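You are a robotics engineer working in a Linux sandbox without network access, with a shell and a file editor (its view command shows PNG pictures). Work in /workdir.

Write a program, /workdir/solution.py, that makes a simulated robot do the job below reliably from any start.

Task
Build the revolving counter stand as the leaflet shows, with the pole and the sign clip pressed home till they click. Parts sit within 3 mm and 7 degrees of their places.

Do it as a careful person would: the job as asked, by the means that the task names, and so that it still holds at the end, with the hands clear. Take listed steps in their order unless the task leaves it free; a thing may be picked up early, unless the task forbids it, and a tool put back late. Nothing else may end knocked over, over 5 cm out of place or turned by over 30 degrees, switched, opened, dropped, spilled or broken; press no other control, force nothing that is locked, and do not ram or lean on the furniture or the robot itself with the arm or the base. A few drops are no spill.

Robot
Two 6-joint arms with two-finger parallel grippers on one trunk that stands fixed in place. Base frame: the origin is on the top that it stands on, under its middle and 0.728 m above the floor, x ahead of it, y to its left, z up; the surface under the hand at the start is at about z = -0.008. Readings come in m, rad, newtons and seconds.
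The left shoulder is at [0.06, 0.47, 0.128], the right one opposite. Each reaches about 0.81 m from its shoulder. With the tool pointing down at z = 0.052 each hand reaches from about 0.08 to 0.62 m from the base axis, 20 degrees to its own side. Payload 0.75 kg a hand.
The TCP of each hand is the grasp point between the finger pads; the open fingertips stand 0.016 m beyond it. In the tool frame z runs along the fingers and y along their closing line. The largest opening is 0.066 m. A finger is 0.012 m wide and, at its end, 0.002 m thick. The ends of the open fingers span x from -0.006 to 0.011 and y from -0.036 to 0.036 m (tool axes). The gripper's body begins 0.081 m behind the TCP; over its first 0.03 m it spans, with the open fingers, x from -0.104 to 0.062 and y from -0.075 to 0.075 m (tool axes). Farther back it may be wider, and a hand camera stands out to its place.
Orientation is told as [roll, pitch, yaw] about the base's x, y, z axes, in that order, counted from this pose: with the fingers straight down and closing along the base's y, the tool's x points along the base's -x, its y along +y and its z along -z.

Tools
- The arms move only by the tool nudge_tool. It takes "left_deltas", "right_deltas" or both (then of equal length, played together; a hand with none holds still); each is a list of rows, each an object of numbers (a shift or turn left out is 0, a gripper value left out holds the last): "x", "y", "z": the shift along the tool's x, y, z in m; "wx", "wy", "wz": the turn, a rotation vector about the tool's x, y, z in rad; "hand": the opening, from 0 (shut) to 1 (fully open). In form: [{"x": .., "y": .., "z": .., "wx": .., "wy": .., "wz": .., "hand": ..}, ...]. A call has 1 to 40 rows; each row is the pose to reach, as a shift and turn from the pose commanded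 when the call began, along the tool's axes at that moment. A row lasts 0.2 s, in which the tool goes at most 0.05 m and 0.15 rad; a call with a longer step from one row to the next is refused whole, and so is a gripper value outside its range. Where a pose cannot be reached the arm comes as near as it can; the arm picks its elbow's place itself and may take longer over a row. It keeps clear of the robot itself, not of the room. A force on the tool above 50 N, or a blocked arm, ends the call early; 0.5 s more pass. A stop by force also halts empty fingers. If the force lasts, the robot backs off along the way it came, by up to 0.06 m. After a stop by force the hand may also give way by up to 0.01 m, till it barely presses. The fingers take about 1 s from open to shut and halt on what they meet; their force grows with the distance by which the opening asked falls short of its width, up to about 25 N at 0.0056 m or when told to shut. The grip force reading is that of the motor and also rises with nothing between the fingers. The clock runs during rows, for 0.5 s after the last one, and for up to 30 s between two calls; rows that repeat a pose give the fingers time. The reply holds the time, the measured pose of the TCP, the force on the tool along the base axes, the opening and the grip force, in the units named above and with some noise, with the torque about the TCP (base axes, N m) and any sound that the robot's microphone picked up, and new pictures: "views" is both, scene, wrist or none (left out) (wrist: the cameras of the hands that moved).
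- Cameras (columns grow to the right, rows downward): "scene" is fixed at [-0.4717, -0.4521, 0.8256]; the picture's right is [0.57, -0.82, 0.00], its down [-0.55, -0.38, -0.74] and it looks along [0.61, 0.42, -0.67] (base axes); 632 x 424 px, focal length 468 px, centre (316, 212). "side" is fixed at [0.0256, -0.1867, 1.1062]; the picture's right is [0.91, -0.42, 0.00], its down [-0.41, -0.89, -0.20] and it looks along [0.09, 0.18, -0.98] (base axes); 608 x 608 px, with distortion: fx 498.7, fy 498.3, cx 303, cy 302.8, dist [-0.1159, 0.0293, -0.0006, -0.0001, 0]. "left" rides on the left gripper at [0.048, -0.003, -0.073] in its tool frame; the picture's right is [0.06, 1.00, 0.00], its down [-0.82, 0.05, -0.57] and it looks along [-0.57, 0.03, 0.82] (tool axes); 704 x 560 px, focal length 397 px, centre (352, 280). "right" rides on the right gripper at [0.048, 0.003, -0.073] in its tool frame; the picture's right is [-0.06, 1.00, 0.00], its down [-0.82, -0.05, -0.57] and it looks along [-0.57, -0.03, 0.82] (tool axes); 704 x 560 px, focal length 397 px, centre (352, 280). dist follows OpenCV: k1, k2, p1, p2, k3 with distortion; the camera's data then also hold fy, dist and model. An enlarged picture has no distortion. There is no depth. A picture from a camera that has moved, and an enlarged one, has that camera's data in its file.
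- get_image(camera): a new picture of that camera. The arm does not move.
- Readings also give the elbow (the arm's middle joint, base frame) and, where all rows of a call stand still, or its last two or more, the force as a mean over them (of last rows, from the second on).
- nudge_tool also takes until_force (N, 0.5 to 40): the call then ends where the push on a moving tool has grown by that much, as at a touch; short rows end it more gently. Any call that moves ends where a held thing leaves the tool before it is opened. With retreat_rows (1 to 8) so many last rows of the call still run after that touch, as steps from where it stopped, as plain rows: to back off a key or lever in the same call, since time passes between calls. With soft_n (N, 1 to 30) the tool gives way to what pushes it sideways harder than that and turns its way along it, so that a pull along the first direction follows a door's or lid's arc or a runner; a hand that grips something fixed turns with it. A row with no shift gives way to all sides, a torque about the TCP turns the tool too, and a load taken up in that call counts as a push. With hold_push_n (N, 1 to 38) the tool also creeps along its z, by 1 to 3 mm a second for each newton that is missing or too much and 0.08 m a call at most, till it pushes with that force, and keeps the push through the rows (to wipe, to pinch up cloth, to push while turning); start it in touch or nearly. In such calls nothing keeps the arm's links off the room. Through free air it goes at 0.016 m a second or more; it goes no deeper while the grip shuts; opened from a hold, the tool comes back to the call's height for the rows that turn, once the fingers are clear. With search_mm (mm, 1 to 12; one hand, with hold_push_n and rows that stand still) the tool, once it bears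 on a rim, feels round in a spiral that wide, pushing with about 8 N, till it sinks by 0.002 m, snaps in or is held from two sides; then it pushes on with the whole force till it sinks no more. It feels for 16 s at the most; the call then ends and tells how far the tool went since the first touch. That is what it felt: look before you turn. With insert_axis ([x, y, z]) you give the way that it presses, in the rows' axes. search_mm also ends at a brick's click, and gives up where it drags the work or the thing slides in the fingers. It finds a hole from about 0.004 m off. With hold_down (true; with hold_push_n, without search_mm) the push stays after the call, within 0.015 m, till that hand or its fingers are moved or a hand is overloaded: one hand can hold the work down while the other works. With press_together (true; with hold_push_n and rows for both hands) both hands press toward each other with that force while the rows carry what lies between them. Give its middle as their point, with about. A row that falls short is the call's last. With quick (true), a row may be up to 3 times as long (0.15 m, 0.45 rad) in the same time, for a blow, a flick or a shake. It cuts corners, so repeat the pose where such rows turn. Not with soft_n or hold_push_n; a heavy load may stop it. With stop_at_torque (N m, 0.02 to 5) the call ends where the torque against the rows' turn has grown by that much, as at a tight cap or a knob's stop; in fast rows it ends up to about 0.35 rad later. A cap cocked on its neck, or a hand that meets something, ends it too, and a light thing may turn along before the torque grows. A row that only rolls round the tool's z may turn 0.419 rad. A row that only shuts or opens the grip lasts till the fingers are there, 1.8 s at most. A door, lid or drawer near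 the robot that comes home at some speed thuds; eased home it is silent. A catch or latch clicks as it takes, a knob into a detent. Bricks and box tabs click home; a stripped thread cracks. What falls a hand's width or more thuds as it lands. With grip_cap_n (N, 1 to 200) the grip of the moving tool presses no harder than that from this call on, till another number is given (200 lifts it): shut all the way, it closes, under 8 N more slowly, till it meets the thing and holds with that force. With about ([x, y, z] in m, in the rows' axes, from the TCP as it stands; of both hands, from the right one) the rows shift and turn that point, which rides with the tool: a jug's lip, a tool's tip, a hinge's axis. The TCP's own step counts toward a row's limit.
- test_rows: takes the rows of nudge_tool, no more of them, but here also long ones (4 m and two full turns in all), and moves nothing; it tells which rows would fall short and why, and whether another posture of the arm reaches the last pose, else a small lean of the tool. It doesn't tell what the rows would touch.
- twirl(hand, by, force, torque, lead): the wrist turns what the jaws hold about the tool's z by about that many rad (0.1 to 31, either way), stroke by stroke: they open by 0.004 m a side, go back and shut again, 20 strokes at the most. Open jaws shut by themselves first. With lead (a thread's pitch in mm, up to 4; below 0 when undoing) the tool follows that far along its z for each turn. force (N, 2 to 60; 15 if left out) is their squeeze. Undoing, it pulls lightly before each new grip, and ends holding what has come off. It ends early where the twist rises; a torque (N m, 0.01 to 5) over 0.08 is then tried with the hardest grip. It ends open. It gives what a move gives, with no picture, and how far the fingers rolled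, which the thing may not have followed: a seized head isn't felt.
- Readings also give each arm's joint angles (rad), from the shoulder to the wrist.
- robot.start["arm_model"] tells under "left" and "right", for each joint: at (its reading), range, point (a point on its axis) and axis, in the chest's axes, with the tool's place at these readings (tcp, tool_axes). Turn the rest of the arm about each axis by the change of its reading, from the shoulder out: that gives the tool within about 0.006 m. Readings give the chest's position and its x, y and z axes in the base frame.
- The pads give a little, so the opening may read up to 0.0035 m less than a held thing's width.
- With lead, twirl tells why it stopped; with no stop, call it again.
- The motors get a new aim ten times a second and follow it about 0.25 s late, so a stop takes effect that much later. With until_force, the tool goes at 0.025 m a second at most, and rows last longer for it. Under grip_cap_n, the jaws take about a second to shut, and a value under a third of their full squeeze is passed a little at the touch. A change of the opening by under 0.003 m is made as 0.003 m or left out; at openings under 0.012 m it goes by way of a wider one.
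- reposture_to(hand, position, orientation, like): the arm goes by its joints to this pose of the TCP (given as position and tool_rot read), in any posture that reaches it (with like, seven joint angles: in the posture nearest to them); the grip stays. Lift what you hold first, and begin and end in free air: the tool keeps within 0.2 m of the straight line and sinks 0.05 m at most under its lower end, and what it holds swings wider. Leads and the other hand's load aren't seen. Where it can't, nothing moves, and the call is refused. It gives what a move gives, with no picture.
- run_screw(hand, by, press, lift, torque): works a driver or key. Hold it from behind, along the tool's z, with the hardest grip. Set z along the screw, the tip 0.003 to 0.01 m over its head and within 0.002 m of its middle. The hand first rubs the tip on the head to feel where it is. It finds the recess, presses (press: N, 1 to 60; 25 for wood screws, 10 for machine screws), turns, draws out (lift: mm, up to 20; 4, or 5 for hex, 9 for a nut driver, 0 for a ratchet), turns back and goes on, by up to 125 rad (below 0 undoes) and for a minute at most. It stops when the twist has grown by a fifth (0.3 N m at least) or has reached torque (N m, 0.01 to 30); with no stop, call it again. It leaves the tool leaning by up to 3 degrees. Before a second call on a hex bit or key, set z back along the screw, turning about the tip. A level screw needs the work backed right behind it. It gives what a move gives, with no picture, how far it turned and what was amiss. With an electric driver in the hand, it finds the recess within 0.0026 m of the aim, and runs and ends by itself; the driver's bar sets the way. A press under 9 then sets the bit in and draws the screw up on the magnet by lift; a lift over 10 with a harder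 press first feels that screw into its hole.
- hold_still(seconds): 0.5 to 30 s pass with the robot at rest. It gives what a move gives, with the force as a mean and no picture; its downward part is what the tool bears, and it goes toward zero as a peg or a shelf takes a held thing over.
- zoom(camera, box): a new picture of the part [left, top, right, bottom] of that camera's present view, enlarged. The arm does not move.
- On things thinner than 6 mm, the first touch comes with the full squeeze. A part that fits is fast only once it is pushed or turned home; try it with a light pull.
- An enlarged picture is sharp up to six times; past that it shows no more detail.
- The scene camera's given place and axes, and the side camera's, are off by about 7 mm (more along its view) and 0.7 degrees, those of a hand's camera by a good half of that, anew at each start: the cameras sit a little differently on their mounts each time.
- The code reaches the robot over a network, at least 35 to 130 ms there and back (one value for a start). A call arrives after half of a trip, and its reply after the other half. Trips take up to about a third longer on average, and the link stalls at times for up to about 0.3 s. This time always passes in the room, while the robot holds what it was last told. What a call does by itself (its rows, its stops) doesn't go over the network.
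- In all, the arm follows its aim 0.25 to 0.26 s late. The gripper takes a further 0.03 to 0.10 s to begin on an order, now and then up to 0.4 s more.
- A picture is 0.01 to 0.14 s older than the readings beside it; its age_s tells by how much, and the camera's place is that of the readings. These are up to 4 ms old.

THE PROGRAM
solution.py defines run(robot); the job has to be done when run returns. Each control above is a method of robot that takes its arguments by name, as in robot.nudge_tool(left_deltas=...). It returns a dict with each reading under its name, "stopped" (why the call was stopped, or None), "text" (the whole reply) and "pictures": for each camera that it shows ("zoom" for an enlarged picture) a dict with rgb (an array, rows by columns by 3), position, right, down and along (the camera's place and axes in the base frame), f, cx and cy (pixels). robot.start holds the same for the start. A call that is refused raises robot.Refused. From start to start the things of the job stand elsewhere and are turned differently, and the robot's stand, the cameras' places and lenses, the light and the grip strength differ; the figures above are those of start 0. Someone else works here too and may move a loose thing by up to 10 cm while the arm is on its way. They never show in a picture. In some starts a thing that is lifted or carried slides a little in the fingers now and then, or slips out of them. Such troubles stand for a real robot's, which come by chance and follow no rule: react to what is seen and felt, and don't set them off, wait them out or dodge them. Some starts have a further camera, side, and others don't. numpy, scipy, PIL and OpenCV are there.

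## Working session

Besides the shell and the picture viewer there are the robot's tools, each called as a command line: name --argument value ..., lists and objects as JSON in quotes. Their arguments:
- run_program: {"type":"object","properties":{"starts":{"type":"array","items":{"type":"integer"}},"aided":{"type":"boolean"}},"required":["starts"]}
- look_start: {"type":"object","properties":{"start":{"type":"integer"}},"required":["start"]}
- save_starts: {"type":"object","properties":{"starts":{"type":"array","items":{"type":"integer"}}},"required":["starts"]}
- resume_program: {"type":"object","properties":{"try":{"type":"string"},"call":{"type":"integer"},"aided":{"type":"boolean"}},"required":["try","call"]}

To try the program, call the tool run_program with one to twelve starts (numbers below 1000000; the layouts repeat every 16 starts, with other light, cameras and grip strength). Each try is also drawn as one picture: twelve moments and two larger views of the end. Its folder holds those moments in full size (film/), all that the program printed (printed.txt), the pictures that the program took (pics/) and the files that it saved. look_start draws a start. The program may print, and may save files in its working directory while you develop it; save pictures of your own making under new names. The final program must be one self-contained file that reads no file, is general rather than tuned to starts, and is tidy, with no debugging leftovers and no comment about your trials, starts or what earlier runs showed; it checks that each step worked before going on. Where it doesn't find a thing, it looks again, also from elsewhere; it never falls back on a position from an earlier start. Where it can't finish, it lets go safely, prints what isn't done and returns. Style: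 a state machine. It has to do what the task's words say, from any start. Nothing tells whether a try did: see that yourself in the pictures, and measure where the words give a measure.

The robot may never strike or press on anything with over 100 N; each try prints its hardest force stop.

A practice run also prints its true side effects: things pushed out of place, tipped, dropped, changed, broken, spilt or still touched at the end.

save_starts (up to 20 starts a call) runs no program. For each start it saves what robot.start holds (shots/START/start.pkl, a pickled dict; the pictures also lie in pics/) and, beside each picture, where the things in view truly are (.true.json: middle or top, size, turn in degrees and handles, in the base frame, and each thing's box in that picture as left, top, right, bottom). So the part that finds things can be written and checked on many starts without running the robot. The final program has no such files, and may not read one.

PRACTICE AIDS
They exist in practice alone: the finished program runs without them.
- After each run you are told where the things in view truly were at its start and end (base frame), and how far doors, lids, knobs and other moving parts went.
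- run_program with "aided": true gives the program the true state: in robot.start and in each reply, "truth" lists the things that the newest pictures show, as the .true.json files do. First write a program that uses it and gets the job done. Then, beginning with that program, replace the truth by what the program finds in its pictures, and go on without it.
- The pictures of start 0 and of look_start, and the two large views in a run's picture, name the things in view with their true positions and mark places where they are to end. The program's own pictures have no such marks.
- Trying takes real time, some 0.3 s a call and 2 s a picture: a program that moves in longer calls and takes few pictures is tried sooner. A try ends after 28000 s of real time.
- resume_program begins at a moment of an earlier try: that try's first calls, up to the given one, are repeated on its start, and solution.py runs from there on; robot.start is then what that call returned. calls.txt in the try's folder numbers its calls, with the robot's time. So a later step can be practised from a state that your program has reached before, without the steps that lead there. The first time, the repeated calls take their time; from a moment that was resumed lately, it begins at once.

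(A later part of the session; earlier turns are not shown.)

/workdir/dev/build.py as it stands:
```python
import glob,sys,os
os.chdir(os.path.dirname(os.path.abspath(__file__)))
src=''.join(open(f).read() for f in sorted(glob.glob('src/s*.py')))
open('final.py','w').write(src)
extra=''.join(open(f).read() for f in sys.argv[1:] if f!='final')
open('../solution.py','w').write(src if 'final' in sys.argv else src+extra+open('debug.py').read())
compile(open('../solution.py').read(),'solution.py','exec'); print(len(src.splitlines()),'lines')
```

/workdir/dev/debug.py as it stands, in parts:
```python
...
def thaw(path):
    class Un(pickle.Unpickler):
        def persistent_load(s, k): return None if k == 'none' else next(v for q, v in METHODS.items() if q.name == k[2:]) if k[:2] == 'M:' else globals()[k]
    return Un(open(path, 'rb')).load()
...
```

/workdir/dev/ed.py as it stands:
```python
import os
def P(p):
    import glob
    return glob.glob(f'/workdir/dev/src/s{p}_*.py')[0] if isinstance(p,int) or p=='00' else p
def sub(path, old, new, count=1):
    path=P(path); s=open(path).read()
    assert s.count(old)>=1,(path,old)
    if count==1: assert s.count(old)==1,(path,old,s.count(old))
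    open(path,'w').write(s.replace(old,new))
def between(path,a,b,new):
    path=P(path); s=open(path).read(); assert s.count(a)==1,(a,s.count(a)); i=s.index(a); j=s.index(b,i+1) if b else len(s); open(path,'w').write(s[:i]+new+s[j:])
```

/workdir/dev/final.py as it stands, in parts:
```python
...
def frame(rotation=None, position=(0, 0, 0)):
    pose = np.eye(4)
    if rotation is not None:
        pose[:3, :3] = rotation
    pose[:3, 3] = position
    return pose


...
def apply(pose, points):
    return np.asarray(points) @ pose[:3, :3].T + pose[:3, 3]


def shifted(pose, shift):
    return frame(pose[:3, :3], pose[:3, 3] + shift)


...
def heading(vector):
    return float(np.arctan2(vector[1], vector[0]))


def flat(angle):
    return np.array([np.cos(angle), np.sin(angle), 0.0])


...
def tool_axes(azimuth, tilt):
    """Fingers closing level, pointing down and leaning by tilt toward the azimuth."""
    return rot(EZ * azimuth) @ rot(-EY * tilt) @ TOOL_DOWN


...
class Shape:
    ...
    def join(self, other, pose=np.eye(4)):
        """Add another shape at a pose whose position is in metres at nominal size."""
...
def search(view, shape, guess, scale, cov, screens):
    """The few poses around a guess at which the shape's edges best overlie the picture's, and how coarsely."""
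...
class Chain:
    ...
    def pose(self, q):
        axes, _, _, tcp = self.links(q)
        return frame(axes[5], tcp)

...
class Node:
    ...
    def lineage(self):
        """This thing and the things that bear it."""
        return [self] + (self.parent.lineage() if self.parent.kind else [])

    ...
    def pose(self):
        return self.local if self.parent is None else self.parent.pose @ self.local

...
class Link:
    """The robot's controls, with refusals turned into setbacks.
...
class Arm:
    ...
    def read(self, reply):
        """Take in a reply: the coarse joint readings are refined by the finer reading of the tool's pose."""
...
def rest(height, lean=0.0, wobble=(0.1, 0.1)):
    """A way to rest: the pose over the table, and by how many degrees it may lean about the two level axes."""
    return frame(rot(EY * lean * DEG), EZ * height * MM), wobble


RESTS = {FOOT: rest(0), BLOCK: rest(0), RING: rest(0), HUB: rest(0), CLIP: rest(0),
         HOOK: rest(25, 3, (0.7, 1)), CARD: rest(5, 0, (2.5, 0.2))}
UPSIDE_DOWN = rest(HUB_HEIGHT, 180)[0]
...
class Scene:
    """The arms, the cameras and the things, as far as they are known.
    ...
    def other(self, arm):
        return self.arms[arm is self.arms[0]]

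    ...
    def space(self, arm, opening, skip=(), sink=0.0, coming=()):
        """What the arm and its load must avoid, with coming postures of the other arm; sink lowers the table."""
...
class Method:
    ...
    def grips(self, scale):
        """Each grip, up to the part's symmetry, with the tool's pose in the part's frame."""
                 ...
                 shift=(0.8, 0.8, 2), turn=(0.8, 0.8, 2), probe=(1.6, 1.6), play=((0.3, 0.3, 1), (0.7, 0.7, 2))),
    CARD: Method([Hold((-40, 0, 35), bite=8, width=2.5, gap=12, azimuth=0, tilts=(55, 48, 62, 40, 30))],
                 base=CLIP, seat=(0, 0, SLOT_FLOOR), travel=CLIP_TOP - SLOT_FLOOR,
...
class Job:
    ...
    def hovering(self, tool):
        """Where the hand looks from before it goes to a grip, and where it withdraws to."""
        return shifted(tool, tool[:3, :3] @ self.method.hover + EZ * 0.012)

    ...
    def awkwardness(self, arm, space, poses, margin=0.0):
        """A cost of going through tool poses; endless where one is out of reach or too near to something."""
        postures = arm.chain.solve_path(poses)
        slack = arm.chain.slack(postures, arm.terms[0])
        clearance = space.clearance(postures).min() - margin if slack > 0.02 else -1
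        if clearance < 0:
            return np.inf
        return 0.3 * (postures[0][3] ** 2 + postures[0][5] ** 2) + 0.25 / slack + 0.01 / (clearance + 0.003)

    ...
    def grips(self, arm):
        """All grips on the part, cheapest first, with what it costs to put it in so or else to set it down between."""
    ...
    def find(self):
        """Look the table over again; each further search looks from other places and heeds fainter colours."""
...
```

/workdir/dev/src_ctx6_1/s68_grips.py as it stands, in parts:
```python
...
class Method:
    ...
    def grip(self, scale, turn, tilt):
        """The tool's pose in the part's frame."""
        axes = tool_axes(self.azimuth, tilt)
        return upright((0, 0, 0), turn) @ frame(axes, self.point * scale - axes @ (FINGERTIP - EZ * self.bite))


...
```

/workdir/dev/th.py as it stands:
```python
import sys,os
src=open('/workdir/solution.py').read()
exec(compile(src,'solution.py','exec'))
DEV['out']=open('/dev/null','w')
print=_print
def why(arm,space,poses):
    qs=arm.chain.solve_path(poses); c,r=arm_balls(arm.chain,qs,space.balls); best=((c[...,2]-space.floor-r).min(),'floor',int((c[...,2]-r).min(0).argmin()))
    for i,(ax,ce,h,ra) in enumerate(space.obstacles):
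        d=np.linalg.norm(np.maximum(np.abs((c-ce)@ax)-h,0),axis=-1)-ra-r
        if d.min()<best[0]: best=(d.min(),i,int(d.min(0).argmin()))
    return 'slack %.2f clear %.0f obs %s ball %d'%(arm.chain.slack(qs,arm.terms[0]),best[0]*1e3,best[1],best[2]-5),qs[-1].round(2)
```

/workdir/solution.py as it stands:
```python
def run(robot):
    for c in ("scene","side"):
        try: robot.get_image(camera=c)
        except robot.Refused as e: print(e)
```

View /workdir/dev/m.png

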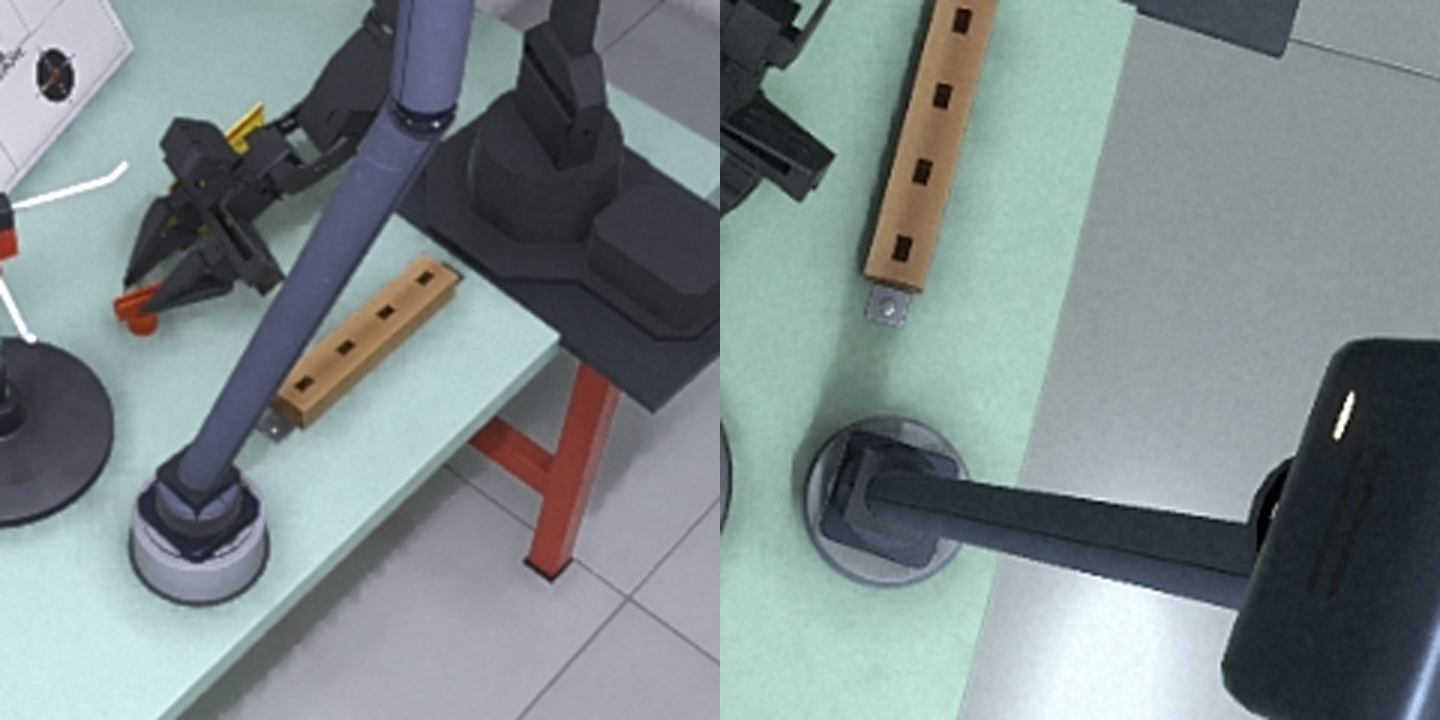

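```bash
cd /workdir/dev && python3 build.py && cat clr.py; sed -n '/^class Camera/,$p' src/s50_belief.py
```

```text
2241 lines
exec(open('th.py').read())
import glob
for d,jn,calls in (('028_start91',313,(317,318,319,320,321)),('026_start75',None,(297,298,299,300,301,302))):
    d='/workdir/runs/'+d
    start,log,_=pickle.load(open(d+'/rec.pkl','rb'))
    js=sorted(glob.glob(d+'/job*.pkl')); js=[j for j in js if int(j[-7:-4])<calls[0]]
    try: job=thaw(js[-1])
    except Exception as e: print(e); continue
    sc=job.scene; arm=sc.arms[1]; card=sc.of(CARD)[0]
    tool=job.part.pose@job.grip.pose
    print(d, 'tool',tool[:3,3].round(3),'z',tool[:3,2].round(2),'x',tool[:3,0].round(2),'card',card.pose[:3,3].round(3),card.pose[:3,0].round(2))
    sp=sc.space(arm,job.grip.opening,[job.part],0.015); print(why(arm,sp,[tool]))
    for sx in (-55,-30,0,30,55):
        print('corner in tool',sx,mm(apply(inv(tool)@card.pose,np.array([sx,0,66])*MM*sc.belief.scale)))
    print(sc.belief.scale)
class Camera(Node):
    """The camera on an arm's hand."""

    def __init__(self, arm):
        self.link, self.name, self.lens = arm.link, arm.side, View(arm.link.start["pictures"][arm.side])
        mount = inv(arm.chain.pose(arm.motors)) @ self.lens.pose
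        super().__init__(arm.belief, None, arm, mount, turned_spread(spread((2.5, 2.5, 5), 0.3), mount[:3, :3]))

    def picture(self, point=None):
        """A new picture; where a point is given, it is enlarged around that."""
        lens = self.lens
        if point is not None:
            spot = apply(inv(self.pose), point)
            size = lens.size * (0.56 + 0.044 / max(spot[2], 1e-3)) * lens.focal / lens.size[1]
            if size[0] < 0.85 * lens.size[0]:
                corner = np.clip(lens.project(spot) - size / 2, 0, lens.size - size)
                box = np.r_[corner, corner + size].astype(int).tolist()
                return View(self.link.call("zoom", camera=self.name, box=box)["pictures"]["zoom"])
        return View(self.link.call("get_image", camera=self.name)["pictures"][self.name])
```

```bash
cd /workdir/dev && cat > clr2.py <<'E'
"""clearance of the chosen grips, and drift between the last move's reading and the picture"""
exec(open('th.py').read())
import glob,re
seen=set(); drift=[]
for d in sorted(sum((glob.glob(f'/workdir/runs/{a}*') for a in sys.argv[1:]),[]),key=lambda d:int(d.split('start')[1])%16):
    try: L=open(d+'/log.txt').read().splitlines(); start,log,_=pickle.load(open(d+'/rec.pkl','rb'))
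    except Exception: continue
    out=[]
    for l in L:
        m=re.match(r'\[ *(\d+)\] == approach (.*)',l)
        if not m: continue
        try: job=thaw(d+'/job%03d.pkl'%int(m[1]))
        except Exception as e: continue
        sc=job.scene; arm=job.arm; tool=job.part.pose@job.grip.pose
        sp=sc.space(arm,job.grip.opening,job.part.lineage(),0.015)
        w=why(arm,sp,[job.hovering(tool),tool])[0].split()
        if float(w[3])<12: out.append('%s c%s o%s b%s'%(m[2][-4:],w[3],w[5],w[7]))
    print(int(d.split('start')[1])%16,d[-12:],' | '.join(out))
    last={}; mount={}
    for i,(n,kw,r) in enumerate([('s',{},start)]+log):
        for s in('left','right'):
            if s+'_position' in r: last[s]=frame(Rotation.from_euler("xyz", r[s + "_tool_rot"]).as_matrix() @ TOOL_DOWN,r[s+'_position'])
        for k,p in r.get('pictures',{}).items():
            s=kw.get('camera',k)
            if s in last and k!='zoom':
                loc=apply(inv(last[s]),np.array(p['position']))
                mount.setdefault(s,loc); drift.append((np.linalg.norm(loc-mount[s])*1e3,d[-12:],i))
drift.sort(); print(np.percentile([x[0] for x in drift],[50,90,99]),drift[-5:])
E
python3 clr2.py 049 040
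```

```text
0 049_start176 hub c11 o7 b14 | hook c5 o40 b22 | hook c5 o41 b22 | hook c6 o41 b21 | hook c5 o42 b21
1 049_start177 hook c6 o41 b22 | hook c5 o43 b22 | hook c6 o42 b21 | hook c6 o43 b21
2 049_start178 hook c8 o42 b22 | hook c6 o42 b21 | hook c7 o41 b21 | hook c4 o11 b12 | clip c7 o35 b8
2 040_start146 hook c8 o43 b22 | hook c7 o43 b21 | hook c7 o43 b21 | hook c4 o11 b12 | clip c8 o29 b8
3 049_start179 ring c4 o5 b21 | hook c7 o42 b22 | hook c7 o42 b22 | hook c8 o42 b21 | hook c7 o41 b21
4 049_start180 hook c9 o42 b22 | hook c4 o40 b21 | hook c7 o42 b21 | hook c5 o11 b12 | clip c9 o35 b11
4 040_start148 hook c7 o42 b22 | hook c7 o41 b21 | hook c7 o42 b21 | hook c4 o11 b12 | clip c9 o35 b11
5 049_start181 hook c7 o41 b22 | hook c4 o41 b22 | hook c6 o41 b21 | hook c4 o41 b21
5 040_start149 hook c5 o42 b22 | hook c3 o42 b22 | hook c8 o42 b21 | hook c4 o41 b21
6 049_start182 hook c8 o41 b22 | hook c7 o42 b21 | hook c6 o41 b21 | hook c7 o41 b21
6 040_start150 hook c7 o41 b22 | hook c8 o41 b21 | hook c6 o40 b21 | hook c4 o40 b21
7 040_start151 hook c6 o42 b22 | hook c5 o41 b22 | hook c7 o42 b21 | hook c5 o40 b21 | card c7 o11 b12
8 040_start152 hook c8 o41 b22 | hook c7 o41 b21 | hook c6 o41 b21 | hook c6 o42 b21 | clip c4 o35 b13
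9 040_start153 hook c9 o41 b22 | hook c7 o42 b21 | hook c7 o41 b21 | hook c7 o41 b21 | clip c10 o40 b5
10 040_start154 hook c5 o40 b22 | hook c6 o41 b22 | hook c5 o42 b22 | hook c3 o11 b12 | clip c9 o35 b5
11 049_start171 hub c7 o7 b5 | hook c8 o40 b22 | hook c7 o42 b21 | hook c7 o40 b21 | hook c7 o41 b21 | clip c1 o35 b11
11 040_start155 hub c7 o7 b5 | hook c8 o41 b22 | hook c7 o42 b21 | hook c7 o41 b21 | hook c6 o41 b21 | clip c2 o35 b11
12 049_start172 hook c7 o40 b22 | hook c4 o41 b22 | hook c6 o41 b22 | hook c7 o41 b22 | hook c7 o41 b21 | clip c3 o30 b5
12 040_start156 hook c5 o42 b22 | hook c6 o42 b21 | hook c5 o40 b22 | hook c7 o40 b21 | clip c2 o30 b5
13 049_start173 hook c5 o41 b22 | hook c6 o41 b22 | hook c4 o41 b21 | hook c5 o41 b21
13 040_start157 hook c6 o42 b22 | hook c4 o42 b22 | hook c7 o42 b21 | hook c5 o41 b21
14 049_start174 hook c7 o43 b22 | hook c4 o41 b22 | hook c8 o42 b21 | hook c6 o40 b21 | hook c7 o40 b21 | hook c7 o40 b21 | clip c2 o24 b5 | card c6 o11 b12
14 040_start158 hook c6 o41 b22 | hook c5 o41 b22 | hook c8 o41 b21 | hook c6 o41 b21 | hook c7 o41 b21 | hook c7 o41 b21 | clip c3 o27 b5 | card c4 o11 b12
15 049_start175 hook c8 o41 b22 | hook c6 o41 b21 | hook c7 o41 b21 | hook c6 o42 b21 | clip c6 o35 b11
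[0.3777 0.6414 0.9524] [(np.float64(1.2883992316612844), '049_start182', 15), (np.float64(1.2924641393248373), '049_start175', 175), (np.float64(1.306453254773707), '049_start171', 216), (np.float64(1.347052548589401), '049_start172', 22), (np.float64(1.6839620012313872), '040_start151', 232)]
```

```bash
cd /workdir/dev && cat > clr3.py <<'E'
exec(open('th.py').read())
import glob,re
NAME=os.environ.get('K','sign clip')
for d in sys.argv[1:]:
    d='/workdir/runs/'+d; L=open(d+'/log.txt').read()
    n=int(re.findall(r'\[ *(\d+)\] == approach '+NAME,L)[int(os.environ.get('I',0))])
    job=thaw(d+'/job%03d.pkl'%n); sc=job.scene; job.method=METHODS[job.part.kind]; print(d[-12:],int(d.split('start')[1])%16,job.part.pose[:3,3].round(3))
    for arm in (job.arm,sc.other(job.arm)):
        out=[]
        for cost,grip in job.grips(arm):
            tool=job.part.pose@grip.pose; sp=sc.space(arm,grip.opening,job.part.lineage(),0.015)
            a=job.awkwardness(arm,sp,[job.hovering(tool),tool],-0.006)
            if a<np.inf: out.append('  %s base %.1f place %.1f awk %.1f tot %.1f tilt %3.0f head %4.0f %s'%(arm.side[0],grip.cost,cost-grip.cost,(a:=job.awkwardness(arm,sp,[job.hovering(tool),tool])),a+cost,dg(np.arccos(-tool[2,2])),dg(heading(-tool[:3,0])),why(arm,sp,[job.hovering(tool),tool])[0]))
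        print('\n'.join(out[:7 if arm is job.arm else 2]))
E
python3 clr3.py 049_start171 049_start172 049_start174 040_start152 049_start175 049_start178
```

```text
049_start171 11 [ 0.194 -0.105  0.001]
  r base 1.5 place 0.6 awk 4.3 tot 6.4 tilt  55 head   73 slack 0.17 clear 1 obs 35 ball 11
  r base 2.5 place 0.9 awk inf tot inf tilt  60 head   73 slack 0.34 clear -2 obs 35 ball 11
  r base 1.0 place 2.8 awk 3.4 tot 7.2 tilt  32 head   73 slack 0.08 clear 27 obs 35 ball 11
  r base 2.0 place 9.0 awk 1.1 tot 12.1 tilt  24 head   73 slack 0.29 clear 34 obs 31 ball 3
  r base 3.0 place 9.0 awk 0.7 tot 12.7 tilt  12 head   73 slack 0.59 clear 30 obs 30 ball 3
  r base 3.5 place 9.0 awk 0.7 tot 13.2 tilt   0 head   73 slack 0.87 clear 23 obs 31 ball 0
  r base 4.0 place 9.0 awk 1.0 tot 14.0 tilt  15 head   73 slack 0.64 clear 13 obs 37 ball 3

049_start172 12 [ 0.183 -0.14  -0.001]
  r base 0.0 place 0.8 awk 3.5 tot 4.3 tilt  40 head   95 slack 0.28 clear 3 obs 30 ball 5
  r base 0.5 place 0.5 awk inf tot inf tilt  48 head   95 slack 0.40 clear -2 obs 30 ball 6
  r base 1.0 place 2.5 awk 2.3 tot 5.8 tilt  32 head   95 slack 0.27 clear 9 obs 30 ball 5
  r base 2.0 place 9.0 awk 1.4 tot 12.4 tilt  24 head   95 slack 0.36 clear 18 obs 30 ball 5
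  r base 3.0 place 9.0 awk 0.8 tot 12.8 tilt  12 head   95 slack 0.57 clear 33 obs 30 ball 5
  r base 3.0 place 9.0 awk 3.6 tot 15.6 tilt  12 head  -85 slack 0.24 clear 28 obs 23 ball 0
  r base 3.5 place 9.0 awk 1.7 tot 14.2 tilt   0 head   95 slack 0.81 clear 5 obs 23 ball 3

049_start174 14 [ 0.186 -0.124 -0.008]
  r base 0.0 place 1.1 awk 3.7 tot 4.8 tilt  40 head  118 slack 0.58 clear 2 obs 24 ball 5
  r base 0.5 place 0.6 awk inf tot inf tilt  48 head  118 slack 0.67 clear -0 obs 24 ball 6
  r base 0.5 place 0.6 awk inf tot inf tilt  48 head  -62 slack 0.31 clear -4 obs 20 ball -1
  r base 1.5 place 0.7 awk inf tot inf tilt  55 head  118 slack 0.56 clear -2 obs 24 ball 6
  r base 1.5 place 0.7 awk 4.2 tot 6.4 tilt  55 head  -62 slack 0.20 clear 8 obs 20 ball -1
  r base 2.5 place 1.1 awk inf tot inf tilt  60 head  118 slack 0.45 clear -2 obs 24 ball 6
  r base 2.5 place 1.1 awk 4.8 tot 8.4 tilt  60 head  -62 slack 0.12 clear 12 obs 20 ball 3

040_start152 8 [ 0.216 -0.152 -0.001]
  r base 0.0 place 0.6 awk 5.3 tot 5.9 tilt  40 head   83 slack 0.18 clear 0 obs 35 ball 13
  r base 0.5 place 0.5 awk inf tot inf tilt  48 head   83 slack 0.30 clear -2 obs 35 ball 13
  r base 1.0 place 1.0 awk 3.0 tot 5.0 tilt  32 head   83 slack 0.20 clear 4 obs 35 ball 13
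  r base 1.5 place 0.7 awk inf tot inf tilt  55 head   83 slack 0.39 clear -5 obs 35 ball 11
  r base 2.0 place 6.4 awk 1.7 tot 10.1 tilt  24 head   83 slack 0.32 clear 10 obs 35 ball 13
  r base 2.0 place 6.4 awk 4.7 tot 13.1 tilt  24 head  -97 slack 0.14 clear 27 obs 33 ball 0
  r base 3.0 place 9.0 awk 0.9 tot 12.9 tilt  12 head   83 slack 0.56 clear 20 obs 35 ball 13

049_start175 15 [ 0.204 -0.09  -0.004]
  r base 0.5 place 0.5 awk 5.6 tot 6.7 tilt  48 head   61 slack 0.06 clear 14 obs 35 ball 11
  r base 1.5 place 0.7 awk 2.3 tot 4.5 tilt  55 head   61 slack 0.24 clear 6 obs 35 ball 11
  r base 2.5 place 1.0 awk 2.2 tot 5.6 tilt  60 head   61 slack 0.40 clear 4 obs 35 ball 11
  r base 1.0 place 3.2 awk 2.7 tot 6.9 tilt  32 head   61 slack 0.11 clear 36 obs 35 ball 11
  r base 2.0 place 9.0 awk 1.1 tot 12.1 tilt  24 head   61 slack 0.30 clear 41 obs floor ball 22
  r base 3.0 place 9.0 awk 0.7 tot 12.7 tilt  12 head   61 slack 0.60 clear 40 obs 25 ball 7
  r base 3.5 place 9.0 awk 0.7 tot 13.2 tilt   0 head   61 slack 0.88 clear 25 obs 25 ball 7

049_start178 2 [ 0.239 -0.091 -0.007]
  r base 1.5 place 0.7 awk 2.2 tot 4.4 tilt  55 head   70 slack 0.22 clear 7 obs 35 ball 8
  r base 2.5 place 1.0 awk inf tot inf tilt  60 head   70 slack 0.40 clear -2 obs 35 ball 8
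  r base 1.0 place 2.8 awk 3.0 tot 6.8 tilt  32 head   70 slack 0.09 clear 39 obs 4 ball 17
  r base 2.0 place 9.0 awk 1.1 tot 12.1 tilt  24 head   70 slack 0.30 clear 39 obs 4 ball 17
  r base 2.0 place 9.0 awk 9.1 tot 20.1 tilt  24 head -110 slack 0.07 clear 1 obs 28 ball 0
  r base 3.0 place 9.0 awk 0.7 tot 12.7 tilt  12 head   70 slack 0.60 clear 34 obs 4 ball 9
  r base 3.0 place 9.0 awk 6.4 tot 18.4 tilt  12 head -110 slack 0.08 clear 26 obs 4 ball 12
```

```bash
cd /workdir/dev && python3 - <<'E'
from ed import *
sub(70,"""        if clearance < 0:
            return np.inf
        return 0.3 * (postures[0][3] ** 2 + postures[0][5] ** 2) + 0.25 / slack + 0.01 / (clearance + 0.003)""","""        if clearance <= 0:
            return np.inf
        return 0.3 * (postures[0][3] ** 2 + postures[0][5] ** 2) + 0.25 / slack + 0.01 / clearance""")
sub(65,"CARD: rest(5, 0, (2.5, 0.2))","CARD: rest(5, 0, (4.5, 0.2))")
sub(68,"width=2.5, gap=12","width=2.5, gap=18")
E
python3 build.py; grep -h "approach\|SHORT\|Setback" /workdir/runs/049_start174/log.txt | cut -c1-260; K=hook I=3 python3 clr3.py 049_start174 040_start158 049_start178 040_start154 040_start148;  K=hook I=4 python3 clr3.py 049_start174; K="sign card" python3 clr3.py 049_start174 040_start158 040_start151
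```

```text
2241 lines
[ 26] == approach pole
[ 65] == approach bearing ring
[105] == approach hub
[143] == approach hook
[183] == approach hook
[222] == approach hook
[267] == approach hook
[272] SHORT ["right hand out of reach, approached as far as the arm can: row 3 (row 3: the arm would meet the robot's body; short by 0.006 m and 0.0 rad)"]
[273] PRINT Setback: the right arm was short of its aim
[275] == approach hook
[280] SHORT ["right hand out of reach, approached as far as the arm can: row 3 (row 3: the arm would meet the robot's body; short by 0.009 m and 0.0 rad)"]
[281] PRINT Setback: the right arm was short of its aim
[283] == approach hook
[322] == approach sign clip
[357] == approach sign card
049_start174 14 [ 0.01  -0.289  0.015]
  r base 0.0 place 0.8 awk 4.0 tot 4.8 tilt  35 head  178 slack 0.42 clear 6 obs 40 ball 21
  r base 0.5 place 0.5 awk 4.6 tot 5.6 tilt  43 head  178 slack 0.43 clear 5 obs 11 ball 12
  r base 1.0 place 0.7 awk inf tot inf tilt  51 head  178 slack 0.34 clear -1 obs 11 ball 12
  r base 2.0 place 1.2 awk inf tot inf tilt  58 head  178 slack 0.23 clear -6 obs 11 ball 12
  r base 1.5 place 1.9 awk 3.7 tot 7.1 tilt  27 head  178 slack 0.42 clear 6 obs 40 ball 21
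  r base 2.5 place inf awk 3.5 tot inf tilt  20 head  177 slack 0.43 clear 6 obs 40 ball 21
  r base 3.0 place inf awk 3.2 tot inf tilt  13 head  177 slack 0.44 clear 6 obs 40 ball 21

040_start158 14 [ 0.009 -0.288  0.014]
  r base 0.0 place 0.8 awk 3.8 tot 4.6 tilt  33 head  178 slack 0.43 clear 6 obs 41 ball 21
  r base 0.5 place 0.5 awk 4.1 tot 5.1 tilt  41 head  178 slack 0.44 clear 6 obs 41 ball 21
  r base 1.0 place 0.7 awk 8.6 tot 10.3 tilt  49 head  178 slack 0.37 clear 2 obs 11 ball 12
  r base 2.0 place 1.2 awk inf tot inf tilt  56 head  178 slack 0.26 clear -3 obs 11 ball 12
  r base 1.5 place 1.9 awk 3.6 tot 6.9 tilt  25 head  178 slack 0.43 clear 6 obs 41 ball 21
  r base 2.5 place inf awk 3.3 tot inf tilt  18 head  178 slack 0.44 clear 6 obs 41 ball 21
  r base 3.0 place inf awk 3.0 tot inf tilt  11 head  178 slack 0.45 clear 6 obs 41 ball 21

049_start178 2 [ 0.054 -0.307  0.017]
  r base 0.0 place 0.6 awk 5.0 tot 5.7 tilt  36 head -180 slack 0.43 clear 4 obs 11 ball 12
  r base 0.5 place 0.4 awk 11.3 tot 12.2 tilt  44 head -180 slack 0.30 clear 1 obs 11 ball 12
  r base 1.0 place 0.6 awk inf tot inf tilt  52 head -180 slack 0.20 clear -1 obs 11 ball 12
  r base 1.5 place 1.3 awk 3.8 tot 6.5 tilt  28 head -180 slack 0.45 clear 7 obs 40 ball 21
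  r base 2.0 place 1.0 awk inf tot inf tilt  58 head -180 slack 0.13 clear -2 obs 11 ball 12
  r base 2.5 place inf awk 3.6 tot inf tilt  20 head -180 slack 0.43 clear 6 obs 40 ball 21
  r base 3.0 place inf awk 3.3 tot inf tilt  14 head -180 slack 0.42 clear 6 obs 40 ball 21

040_start154 10 [ 0.033 -0.306  0.019]
  r base 0.0 place 0.4 awk 5.8 tot 6.2 tilt  34 head  179 slack 0.43 clear 3 obs 11 ball 12
  r base 0.5 place 0.5 awk inf tot inf tilt  42 head  179 slack 0.45 clear -3 obs 11 ball 12
  r base 1.5 place 0.4 awk 3.7 tot 5.6 tilt  26 head  179 slack 0.42 clear 6 obs 42 ball 21
  r base 2.5 place 0.5 awk 3.5 tot 6.5 tilt  19 head  179 slack 0.42 clear 6 obs 42 ball 21
  r base 3.0 place 0.7 awk 3.2 tot 6.9 tilt  12 head  179 slack 0.42 clear 6 obs 42 ball 21

040_start148 4 [ 0.037 -0.312  0.02 ]
  r base 0.0 place 0.5 awk 4.7 tot 5.2 tilt  34 head -177 slack 0.47 clear 4 obs 11 ball 12
  r base 0.5 place 0.5 awk inf tot inf tilt  42 head -177 slack 0.41 clear -0 obs 11 ball 12
  r base 1.0 place 0.7 awk inf tot inf tilt  50 head -177 slack 0.29 clear -4 obs 11 ball 12
  r base 1.5 place 0.7 awk 3.8 tot 5.9 tilt  26 head -177 slack 0.45 clear 6 obs 41 ball 21
  r base 2.5 place 1.2 awk 3.5 tot 7.2 tilt  19 head -177 slack 0.44 clear 6 obs 41 ball 21
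  r base 3.0 place 6.1 awk 3.3 tot 12.4 tilt  12 head -177 slack 0.43 clear 6 obs 41 ball 21

049_start174 14 [ 0.01  -0.288  0.017]
  r base 0.5 place 0.5 awk 3.9 tot 5.0 tilt  42 head  177 slack 0.44 clear 7 obs 40 ball 21
  r base 1.0 place 0.7 awk 10.7 tot 12.4 tilt  50 head  177 slack 0.36 clear 1 obs 11 ball 12
  r base 0.0 place 1.8 awk 3.7 tot 5.5 tilt  34 head  177 slack 0.43 clear 7 obs 40 ball 21
  r base 2.0 place 1.2 awk inf tot inf tilt  58 head  177 slack 0.25 clear -4 obs 11 ball 12
  r base 1.5 place 1.9 awk 3.4 tot 6.8 tilt  26 head  177 slack 0.43 clear 7 obs 40 ball 21
  r base 2.5 place inf awk 3.2 tot inf tilt  20 head  177 slack 0.44 clear 7 obs 40 ball 21
  r base 3.0 place inf awk 2.9 tot inf tilt  12 head  177 slack 0.45 clear 7 obs 40 ball 21

049_start174 14 [ 0.217 -0.265 -0.003]
  r base 0.0 place 0.7 awk 5.8 tot 6.5 tilt  55 head -102 slack 0.09 clear 39 obs 20 ball 0
  r base 0.5 place 0.5 awk inf tot inf tilt  48 head   94 slack 0.20 clear -6 obs 11 ball 12
  r base 0.5 place 0.5 awk 5.6 tot 6.6 tilt  48 head -100 slack 0.09 clear 35 obs 20 ball 0
  r base 1.0 place 1.1 awk 6.0 tot 8.1 tilt  62 head -104 slack 0.08 clear 35 obs 4 ball 12
  r base 1.5 place 0.7 awk 4.2 tot 6.4 tilt  41 head   92 slack 0.24 clear 6 obs 11 ball 12
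  r base 1.5 place 0.7 awk 5.3 tot 7.5 tilt  40 head  -98 slack 0.10 clear 45 obs 20 ball 0
  r base 2.0 place 2.9 awk 2.1 tot 7.0 tilt  31 head   91 slack 0.30 clear 21 obs 11 ball 12

040_start158 14 [ 0.219 -0.266 -0.003]
  r base 0.0 place 0.7 awk 6.9 tot 7.6 tilt  55 head -104 slack 0.06 clear 40 obs 20 ball 0
  r base 0.5 place 0.5 awk 6.6 tot 7.6 tilt  48 head -101 slack 0.07 clear 36 obs 20 ball 0
  r base 1.0 place 1.1 awk 7.1 tot 9.2 tilt  62 head -107 slack 0.06 clear 35 obs 4 ball 12
  r base 1.5 place 0.8 awk 5.4 tot 7.7 tilt  41 head   94 slack 0.22 clear 4 obs 11 ball 12
  r base 1.5 place 0.8 awk 6.1 tot 8.4 tilt  40 head  -99 slack 0.08 clear 44 obs floor ball 21
  r base 2.0 place 3.4 awk 2.2 tot 7.6 tilt  31 head   91 slack 0.28 clear 19 obs 11 ball 12
  r base 2.0 place 3.4 awk 5.4 tot 10.8 tilt  30 head  -97 slack 0.10 clear 44 obs floor ball 21

040_start151 7 [ 0.213 -0.271 -0.004]
  r base 0.0 place 0.7 awk 7.3 tot 8.0 tilt  55 head  -95 slack 0.06 clear 17 obs 4 ball 12
  r base 0.5 place 0.5 awk inf tot inf tilt  48 head   88 slack 0.24 clear -5 obs 11 ball 12
  r base 0.5 place 0.5 awk 6.6 tot 7.6 tilt  48 head  -95 slack 0.07 clear 23 obs 4 ball 12
  r base 1.5 place 0.6 awk 3.7 tot 5.9 tilt  40 head   88 slack 0.28 clear 7 obs 11 ball 12
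  r base 1.5 place 0.6 awk 5.8 tot 7.9 tilt  40 head  -94 slack 0.08 clear 30 obs 4 ball 12
  r base 1.0 place 1.2 awk 8.0 tot 10.2 tilt  62 head  -96 slack 0.06 clear 11 obs 4 ball 12
  r base 2.0 place 1.4 awk 2.1 tot 5.5 tilt  30 head   88 slack 0.34 clear 23 obs 11 ball 12
```

```bash
cd /workdir/dev && grep -c "meet the robot" /workdir/runs/*/log.txt | grep -v ":0"; ls -d /workdir/runs/*start{14,30,46,62,78,110,126,142,158,174} 2>/dev/null; K=hook I=5 python3 clr3.py 049_start174 040_start158; bash lg.sh 049_start174 267 292; cat src/s40_chain.py | head -60
```

```text
/workdir/runs/019_start3/log.txt:1
/workdir/runs/019_start4/log.txt:1
/workdir/runs/022_start3/log.txt:1
/workdir/runs/023_start3/log.txt:1
/workdir/runs/023_start36/log.txt:1
/workdir/runs/024_start51/log.txt:1
/workdir/runs/024_start58/log.txt:1
/workdir/runs/025_start67/log.txt:1
/workdir/runs/027_start83/log.txt:1
/workdir/runs/028_start83/log.txt:1
/workdir/runs/028_start87/log.txt:1
/workdir/runs/034_start121/log.txt:1
/workdir/runs/040_start158/log.txt:2
/workdir/runs/049_start174/log.txt:2
/workdir/runs/023_start46
/workdir/runs/025_start62
/workdir/runs/026_start78
/workdir/runs/029_start110
/workdir/runs/033_start110
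/workdir/runs/038_start126
/workdir/runs/039_start142
/workdir/runs/040_start158
/workdir/runs/049_start174
049_start174 14 [ 0.011 -0.288  0.017]
  r base 1.0 place 0.7 awk 8.5 tot 10.2 tilt  50 head  177 slack 0.36 clear 2 obs 11 ball 12
  r base 0.0 place 1.8 awk 3.7 tot 5.4 tilt  34 head  177 slack 0.43 clear 7 obs 40 ball 21
  r base 0.5 place 1.5 awk 3.9 tot 5.9 tilt  42 head  177 slack 0.44 clear 7 obs 40 ball 21
  r base 2.0 place 1.2 awk inf tot inf tilt  57 head  177 slack 0.25 clear -3 obs 11 ball 12
  r base 1.5 place 1.9 awk 3.4 tot 6.8 tilt  26 head  177 slack 0.43 clear 7 obs 40 ball 21
  r base 2.5 place inf awk 3.2 tot inf tilt  19 head  177 slack 0.44 clear 7 obs 40 ball 21
  r base 3.0 place inf awk 2.9 tot inf tilt  12 head  177 slack 0.45 clear 7 obs 40 ball 21

040_start158 14 [ 0.01  -0.287  0.016]
  r base 1.0 place 0.7 awk 6.1 tot 7.8 tilt  49 head  177 slack 0.38 clear 3 obs 11 ball 12
  r base 0.0 place 1.8 awk 3.6 tot 5.3 tilt  33 head  177 slack 0.43 clear 7 obs 41 ball 21
  r base 0.5 place 1.5 awk 3.8 tot 5.8 tilt  41 head  177 slack 0.44 clear 7 obs 41 ball 21
  r base 2.0 place 1.2 awk inf tot inf tilt  56 head  177 slack 0.27 clear -2 obs 11 ball 12
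  r base 1.5 place 1.9 awk 3.3 tot 6.7 tilt  25 head  177 slack 0.43 clear 7 obs 41 ball 21
  r base 2.5 place inf awk 3.0 tot inf tilt  18 head  178 slack 0.44 clear 7 obs 41 ball 21
  r base 3.0 place inf awk 2.8 tot inf tilt  11 head  178 slack 0.46 clear 7 obs 41 ball 21

[267] v085 r hub 0.93 n 37 sur 1.5 moved [-0.3 1. -0.] [0.2 0. 0.7] off [-0.9 1.7 0.8]
[267] v085 r hook 0.85 n 129 sur 3.0 moved [-0.1 0.1 0.4] [0.1 0.2 1.] off [-1. 1.9 0.7]
[267] == choose_hand hook
[267] == approach hook
[269] v086 r hook 0.93 n 67 sur 2.0 moved [-1.3 -1.5 -1.5] [0. 0.2 0.1] off [-0.3 0.9 0.1]
[269] == grasp hook
[270] glide miss [-0.4 1.1 2.1] [0.1 -0.2 -0.1] F [2.1 0.4 7.]
[271] v087 r hook 0.93 n 76 sur 0.9 moved [-0.1 0. -0.6] [-0. 0.2 0.1] off [-0.1 1. 0.8]
[272] SHORT ["right hand out of reach, approached as far as the arm can: row 3 (row 3: the arm would meet the robot's body; short by 0.006 m and 0.0 r
[273] PRINT Setback: the right arm was short of its aim
[273] == recover hook
[274] fingers 32.0 -> 32.0
[275] glide miss [-0. -0.5 -1.1] [-0.3 0.2 -0.] F [-1.6 2.4 -9.5]
[275] == choose_hand hook
[275] == approach hook
[277] v088 r hook 0.93 n 71 sur 0.3 moved [-0.1 0.1 0.2] [-0.1 0.1 0.] off [-0.2 1. 0.8]
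[277] == grasp hook
[278] glide miss [1.2 -0.7 1.1] [-0. -0.2 -0.3] F [2. 0.5 6.3]
[279] v089 r hook 0.87 n 78 sur 1.5 moved [-0.2 -0.4 -0.7] [0. -0. 0.] off [0.2 1.2 1.1]
[280] SHORT ["right hand out of reach, approached as far as the arm can: row 3 (row 3: the arm would meet the robot's body; short by 0.009 m and 0.0 r
[281] PRINT Setback: the right arm was short of its aim
[281] == recover hook
[282] fingers 32.0 -> 32.0
[283] glide miss [-1.1 -2.5 -0.9] [-0.2 0.3 0.1] F [-0.9 1.6 -10.3]
[283] == choose_hand hook
[283] == approach hook
[285] v090 r hook 0.92 n 67 sur 0.5 moved [-0.2 -0. 0.1] [-0. 0. 0.] off [0.1 1.2 1.1]
[285] == grasp hook
[286] glide miss [0.6 1.1 -0.3] [-0.1 0.2 -0.2] F [1.7 0.1 7.]
[287] v091 r hook 0.95 n 73 sur 0.6 moved [0.1 -0.3 -0.] [0. 0.1 0.] off [0.1 1.2 1.1]
[288] glide miss [-1.3 1.8 -2.] [0.1 0.1 -0.3] F [2.1 0.6 7.4]
[291] settle 3 from [-1.3 1.8 -2.] to [-0.4 1.6 -0.8] [0.4 -0.3 -0.3]
[292] fingers 0.0 -> 16.7
[292] == lift hook


# ---------------------------------------------------------------- kinematics

def spin(axis, angles):
    """Rotations about the y (1) or z (2) axis, for any array of angles."""
    i, j = (axis + 1) % 3, (axis + 2) % 3
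    result = np.zeros(np.shape(angles) + (3, 3))
    result[..., axis, axis] = 1
    result[..., i, i] = result[..., j, j] = np.cos(angles)
    result[..., j, i] = np.sin(angles)
    result[..., i, j] = -result[..., j, i]
    return result


class Chain:
    """An arm with a turning base, shoulder, elbow and three-axis wrist; stretched straight up at zero angles."""

    AXES = (2, 1, 1, 2, 1, 2)

    def __init__(self, start, side):
        model = start["arm_model"][side]
        self.slots = [k for k, axis in enumerate(model["axis"]) if np.any(axis)]
        axis, point, at, limits = (np.array(model[key])[self.slots] for key in ("axis", "point", "at", "range"))
        forearm, hand = point[4] - point[2], np.array(model["tcp"]) - point[4]
        self.signs = np.sign([axis[0] @ EZ, 1, 1, axis[3] @ forearm, 1, axis[5] @ hand])
        self.low, self.high = np.sort(limits * self.signs[:, None], 1).T
        self.shoulder = point[1] + np.round(start["chest position"], 3)
        self.upper = (spin(2, self.signs[0] * at[0]) @ spin(1, at[1])).T @ (point[2] - point[1]) * [1, 0, 1]
        self.forearm, self.hand = np.linalg.norm(forearm), np.linalg.norm(hand)

    def links(self, q):
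        """The axes of the six links, and the elbow, the wrist and the TCP; q may be an array of postures."""
        axes = [spin(2, q[..., 0])]
        for k in range(1, 6):
            axes.append(axes[-1] @ spin(self.AXES[k], q[..., k]))
        elbow = self.shoulder + axes[1] @ self.upper
        wrist = elbow + axes[2][..., 2] * self.forearm
        return axes, elbow, wrist, wrist + axes[5][..., 2] * self.hand

    def pose(self, q):
        axes, _, _, tcp = self.links(q)
        return frame(axes[5], tcp)

    def joints(self, q):
        """The direction of each joint's axis and a point on it."""
        axes, elbow, wrist, _ = self.links(q)
        return (np.array([a[:, k] for a, k in zip(axes, self.AXES)]),
                np.array([self.shoulder, self.shoulder, elbow, wrist, wrist, wrist]))

    def jacobian(self, q, point):
        axes, origins = self.joints(q)
        return np.vstack([np.cross(axes, point - origins).T, axes.T])

    def weight_torque(self, q):
        """Roughly the torque of the arm's own weight about each joint."""
        axes, origins = self.joints(q)
        shoulder, elbow, wrist = origins[1:4]
        centres = ((shoulder + elbow) / 2, (elbow + wrist) / 2, wrist + 0.35 * self.hand * axes[5])
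        torque = np.zeros(6)
```

```bash
cd /workdir/dev && cat > probe_tail.py <<'E'

def run(robot):
    import re
    link = Link(robot); scene = Scene.__new__(Scene)
    start = robot.start
    r = robot.hold_still(seconds=0.5)
    cur = frame(Rotation.from_euler("xyz", r["right_tool_rot"]).as_matrix() @ TOOL_DOWN, r["right_position"])
    r = robot.reposture_to(hand="right", position=list(r["right_position"]), orientation=list(r["right_tool_rot"]))
    print("cur", cur[:3, 3], cur[:3, 2])
    for tilt in (26, 34, 42):
        for y in (-0.31, -0.29, -0.27, -0.24, -0.19):
            line = []
            for x in (-0.02, 0.0, 0.015, 0.03, 0.05):
                zs = np.arange(0.07, -0.001, -0.005); rows = []
                for z in zs:
                    step = gap(inv(cur) @ frame(tool_axes(178 * DEG, tilt * DEG), (x, y, z)), np.eye(4))
                    rows.append(dict(zip(("x", "y", "z", "wx", "wy", "wz"), step.tolist())))
                t = robot.test_rows(right_deltas=rows)["text"]
                m = re.search(r"rows? (\d+)", t[t.find("short") - 200 if False else 0:]) if "body" in t or "short" in t else None
                line.append("%4d" % round(zs[int(m[1]) - 1] * 1e3) if m else "   -")
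                if (tilt, y, x) == (34, -0.29, 0.0): print(t[:900])
            print(tilt, y, " ".join(line))
E
python3 - <<'E'
import glob
s=''.join(open(f).read() for f in sorted(glob.glob('src/s*.py')))+open('probe_tail.py').read()
open('../solution.py','w').write(s)
E
```

```text
(no output)
```

resume_program --try "049_start174" --call 271

```text
start 174: the program ran to its end; ended at 363 s after 77 calls; force stops 0; side effects: none; picture: runs/051_start174/film.png
truly, at the start (base frame, m): cast stand foot middle [0.158, 0.094, 0.016], turned -96.0 degrees; bearing ring middle [0.161, 0.233, -0.003], turned -77.0 degrees; hook hub middle [0.019, 0.337, 0.004], turned -83.0 degrees; display hook middle [0.06, -0.149, 0.016], turned -3.0 degrees; display hook middle [0.057, -0.196, 0.016], turned -3.0 degrees; display hook middle [0.055, -0.243, 0.016], turned -3.0 degrees; display hook middle [0.052, -0.291, 0.016], turned -3.0 degrees; sign card middle [0.21, -0.268, 0.028], turned -93.0 degrees; stand pole middle [0.249, 0.241, 0.119], turned -93.0 degrees; sign clip middle [0.187, -0.126, 0.009], turned -61.0 degrees; leaflet middle [0.434, -0.28, 0.131], turned -77.0 degrees; carton of carded spares middle [0.545, 0.515, 0.06], turned -97.0 degrees
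truly, at the end (base frame, m): cast stand foot middle [0.158, 0.094, 0.016], turned -96.0 degrees; bearing ring middle [0.158, 0.094, 0.183], turned 141.0 degrees; hook hub middle [0.158, 0.094, 0.201], turned -14.0 degrees; display hook middle [0.097, 0.109, 0.214], turned 166.0 degrees; display hook middle [0.173, 0.155, 0.214], turned 76.0 degrees; display hook middle [0.219, 0.08, 0.214], turned -14.0 degrees; display hook middle [0.052, -0.291, 0.016], turned -3.0 degrees; sign card middle [0.21, -0.268, 0.028], turned -93.0 degrees; stand pole middle [0.158, 0.094, 0.132], turned -119.0 degrees; sign clip middle [0.187, -0.126, 0.009], turned -61.0 degrees; leaflet middle [0.434, -0.28, 0.131], turned -77.0 degrees
cur [ 0.0223 -0.2889  0.0519] [-0.58576975  0.06776869 -0.80763928]
26 -0.31   25   25   25   25   25
26 -0.29   25   25   25   20   15
26 -0.27    -    -    -    -    -
26 -0.24    -    -    -    -    -
26 -0.19    -    -    -    -    -
34 -0.31   35   35   35   35   30
right hand would fall short: row 8, 9, 10, 11, 12, 13, 14, 15 (row 8: the arm would meet the robot's body; short by 0.004 m and 0.0 rad; no clear posture reaches the last pose from here; it does with the tool turned by [-0.157, -0.175, 0.105] rad about the base axes)
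34 -0.29   35   35   35   20    0
34 -0.27    -    -    -    -    -
34 -0.24    -    -    -    -    -
34 -0.19    -    -    -    -    -
42 -0.31   40   40   40   40   35
42 -0.29   40   40   35   25    -
42 -0.27    -    -    -    -    -
42 -0.24    -    -    -    -    -
42 -0.19    -    -    -    -    -
```

```bash
cd /workdir/dev && cat > probe_tail.py <<'E'

def run(robot):
    import re, pickle
    r = robot.hold_still(seconds=0.5)
    cur = frame(Rotation.from_euler("xyz", r["right_tool_rot"]).as_matrix() @ TOOL_DOWN, r["right_position"])
    r = robot.reposture_to(hand="right", position=list(r["right_position"]), orientation=list(r["right_tool_rot"]))
    rng = np.random.default_rng(0); out = []
    def row(p): return dict(zip(("x", "y", "z", "wx", "wy", "wz"), gap(inv(cur) @ p, np.eye(4)).tolist()))
    for k in range(500):
        bearing = rng.uniform(10, 125) * DEG; head = rng.uniform(60, 215) * DEG if k % 2 else rng.uniform(165, 195) * DEG; tilt = rng.uniform(10, 55) * DEG
        axes = tool_axes(head, tilt); S = np.array([0.06, -0.47, 0])
        if k % 3:
            z = rng.uniform(0, 0.05); poses = [frame(axes, S + flat(bearing) * rad + EZ * z) for rad in np.linspace(0.27, 0.12, 38)]
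        else:
            rad = rng.uniform(0.14, 0.22); poses = [frame(axes, S + flat(bearing) * rad + EZ * z) for z in np.linspace(0.1, -0.01, 38)]
        try: t = robot.test_rows(right_deltas=[row(shifted(cur, EZ * 0.08)), row(shifted(poses[0], EZ * 0.05))] + [row(p) for p in poses])["text"]
        except robot.Refused as e: continue
        out.append((poses, t))
    pickle.dump(out, open("probe.pkl", "wb")); print(len(out), sum("body" in t for _, t in out))
E
python3 - <<'E'
import glob
s=''.join(open(f).read() for f in sorted(glob.glob('src/s*.py')))+open('probe_tail.py').read()
open('../solution.py','w').write(s)
E
```

```text
(no output)
```

resume_program --try "049_start174" --call 271

```text
start 174: the program ran to its end; ended at 392 s after 502 calls; force stops 0; side effects: none; picture: runs/052_start174/film.png
truly, at the start (base frame, m): cast stand foot middle [0.158, 0.094, 0.016], turned -96.0 degrees; bearing ring middle [0.161, 0.233, -0.003], turned -77.0 degrees; hook hub middle [0.019, 0.337, 0.004], turned -83.0 degrees; display hook middle [0.06, -0.149, 0.016], turned -3.0 degrees; display hook middle [0.057, -0.196, 0.016], turned -3.0 degrees; display hook middle [0.055, -0.243, 0.016], turned -3.0 degrees; display hook middle [0.052, -0.291, 0.016], turned -3.0 degrees; sign card middle [0.21, -0.268, 0.028], turned -93.0 degrees; stand pole middle [0.249, 0.241, 0.119], turned -93.0 degrees; sign clip middle [0.187, -0.126, 0.009], turned -61.0 degrees; leaflet middle [0.434, -0.28, 0.131], turned -77.0 degrees; carton of carded spares middle [0.545, 0.515, 0.06], turned -97.0 degrees
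truly, at the end (base frame, m): cast stand foot middle [0.158, 0.094, 0.016], turned -96.0 degrees; bearing ring middle [0.158, 0.094, 0.183], turned 141.0 degrees; hook hub middle [0.158, 0.094, 0.201], turned -14.0 degrees; display hook middle [0.097, 0.109, 0.214], turned 166.0 degrees; display hook middle [0.173, 0.155, 0.214], turned 76.0 degrees; display hook middle [0.219, 0.08, 0.214], turned -14.0 degrees; display hook middle [0.052, -0.291, 0.016], turned -3.0 degrees; sign card middle [0.21, -0.268, 0.028], turned -93.0 degrees; stand pole middle [0.158, 0.094, 0.132], turned -119.0 degrees; sign clip middle [0.187, -0.126, 0.009], turned -61.0 degrees; leaflet middle [0.434, -0.28, 0.131], turned -77.0 degrees
500 376
```

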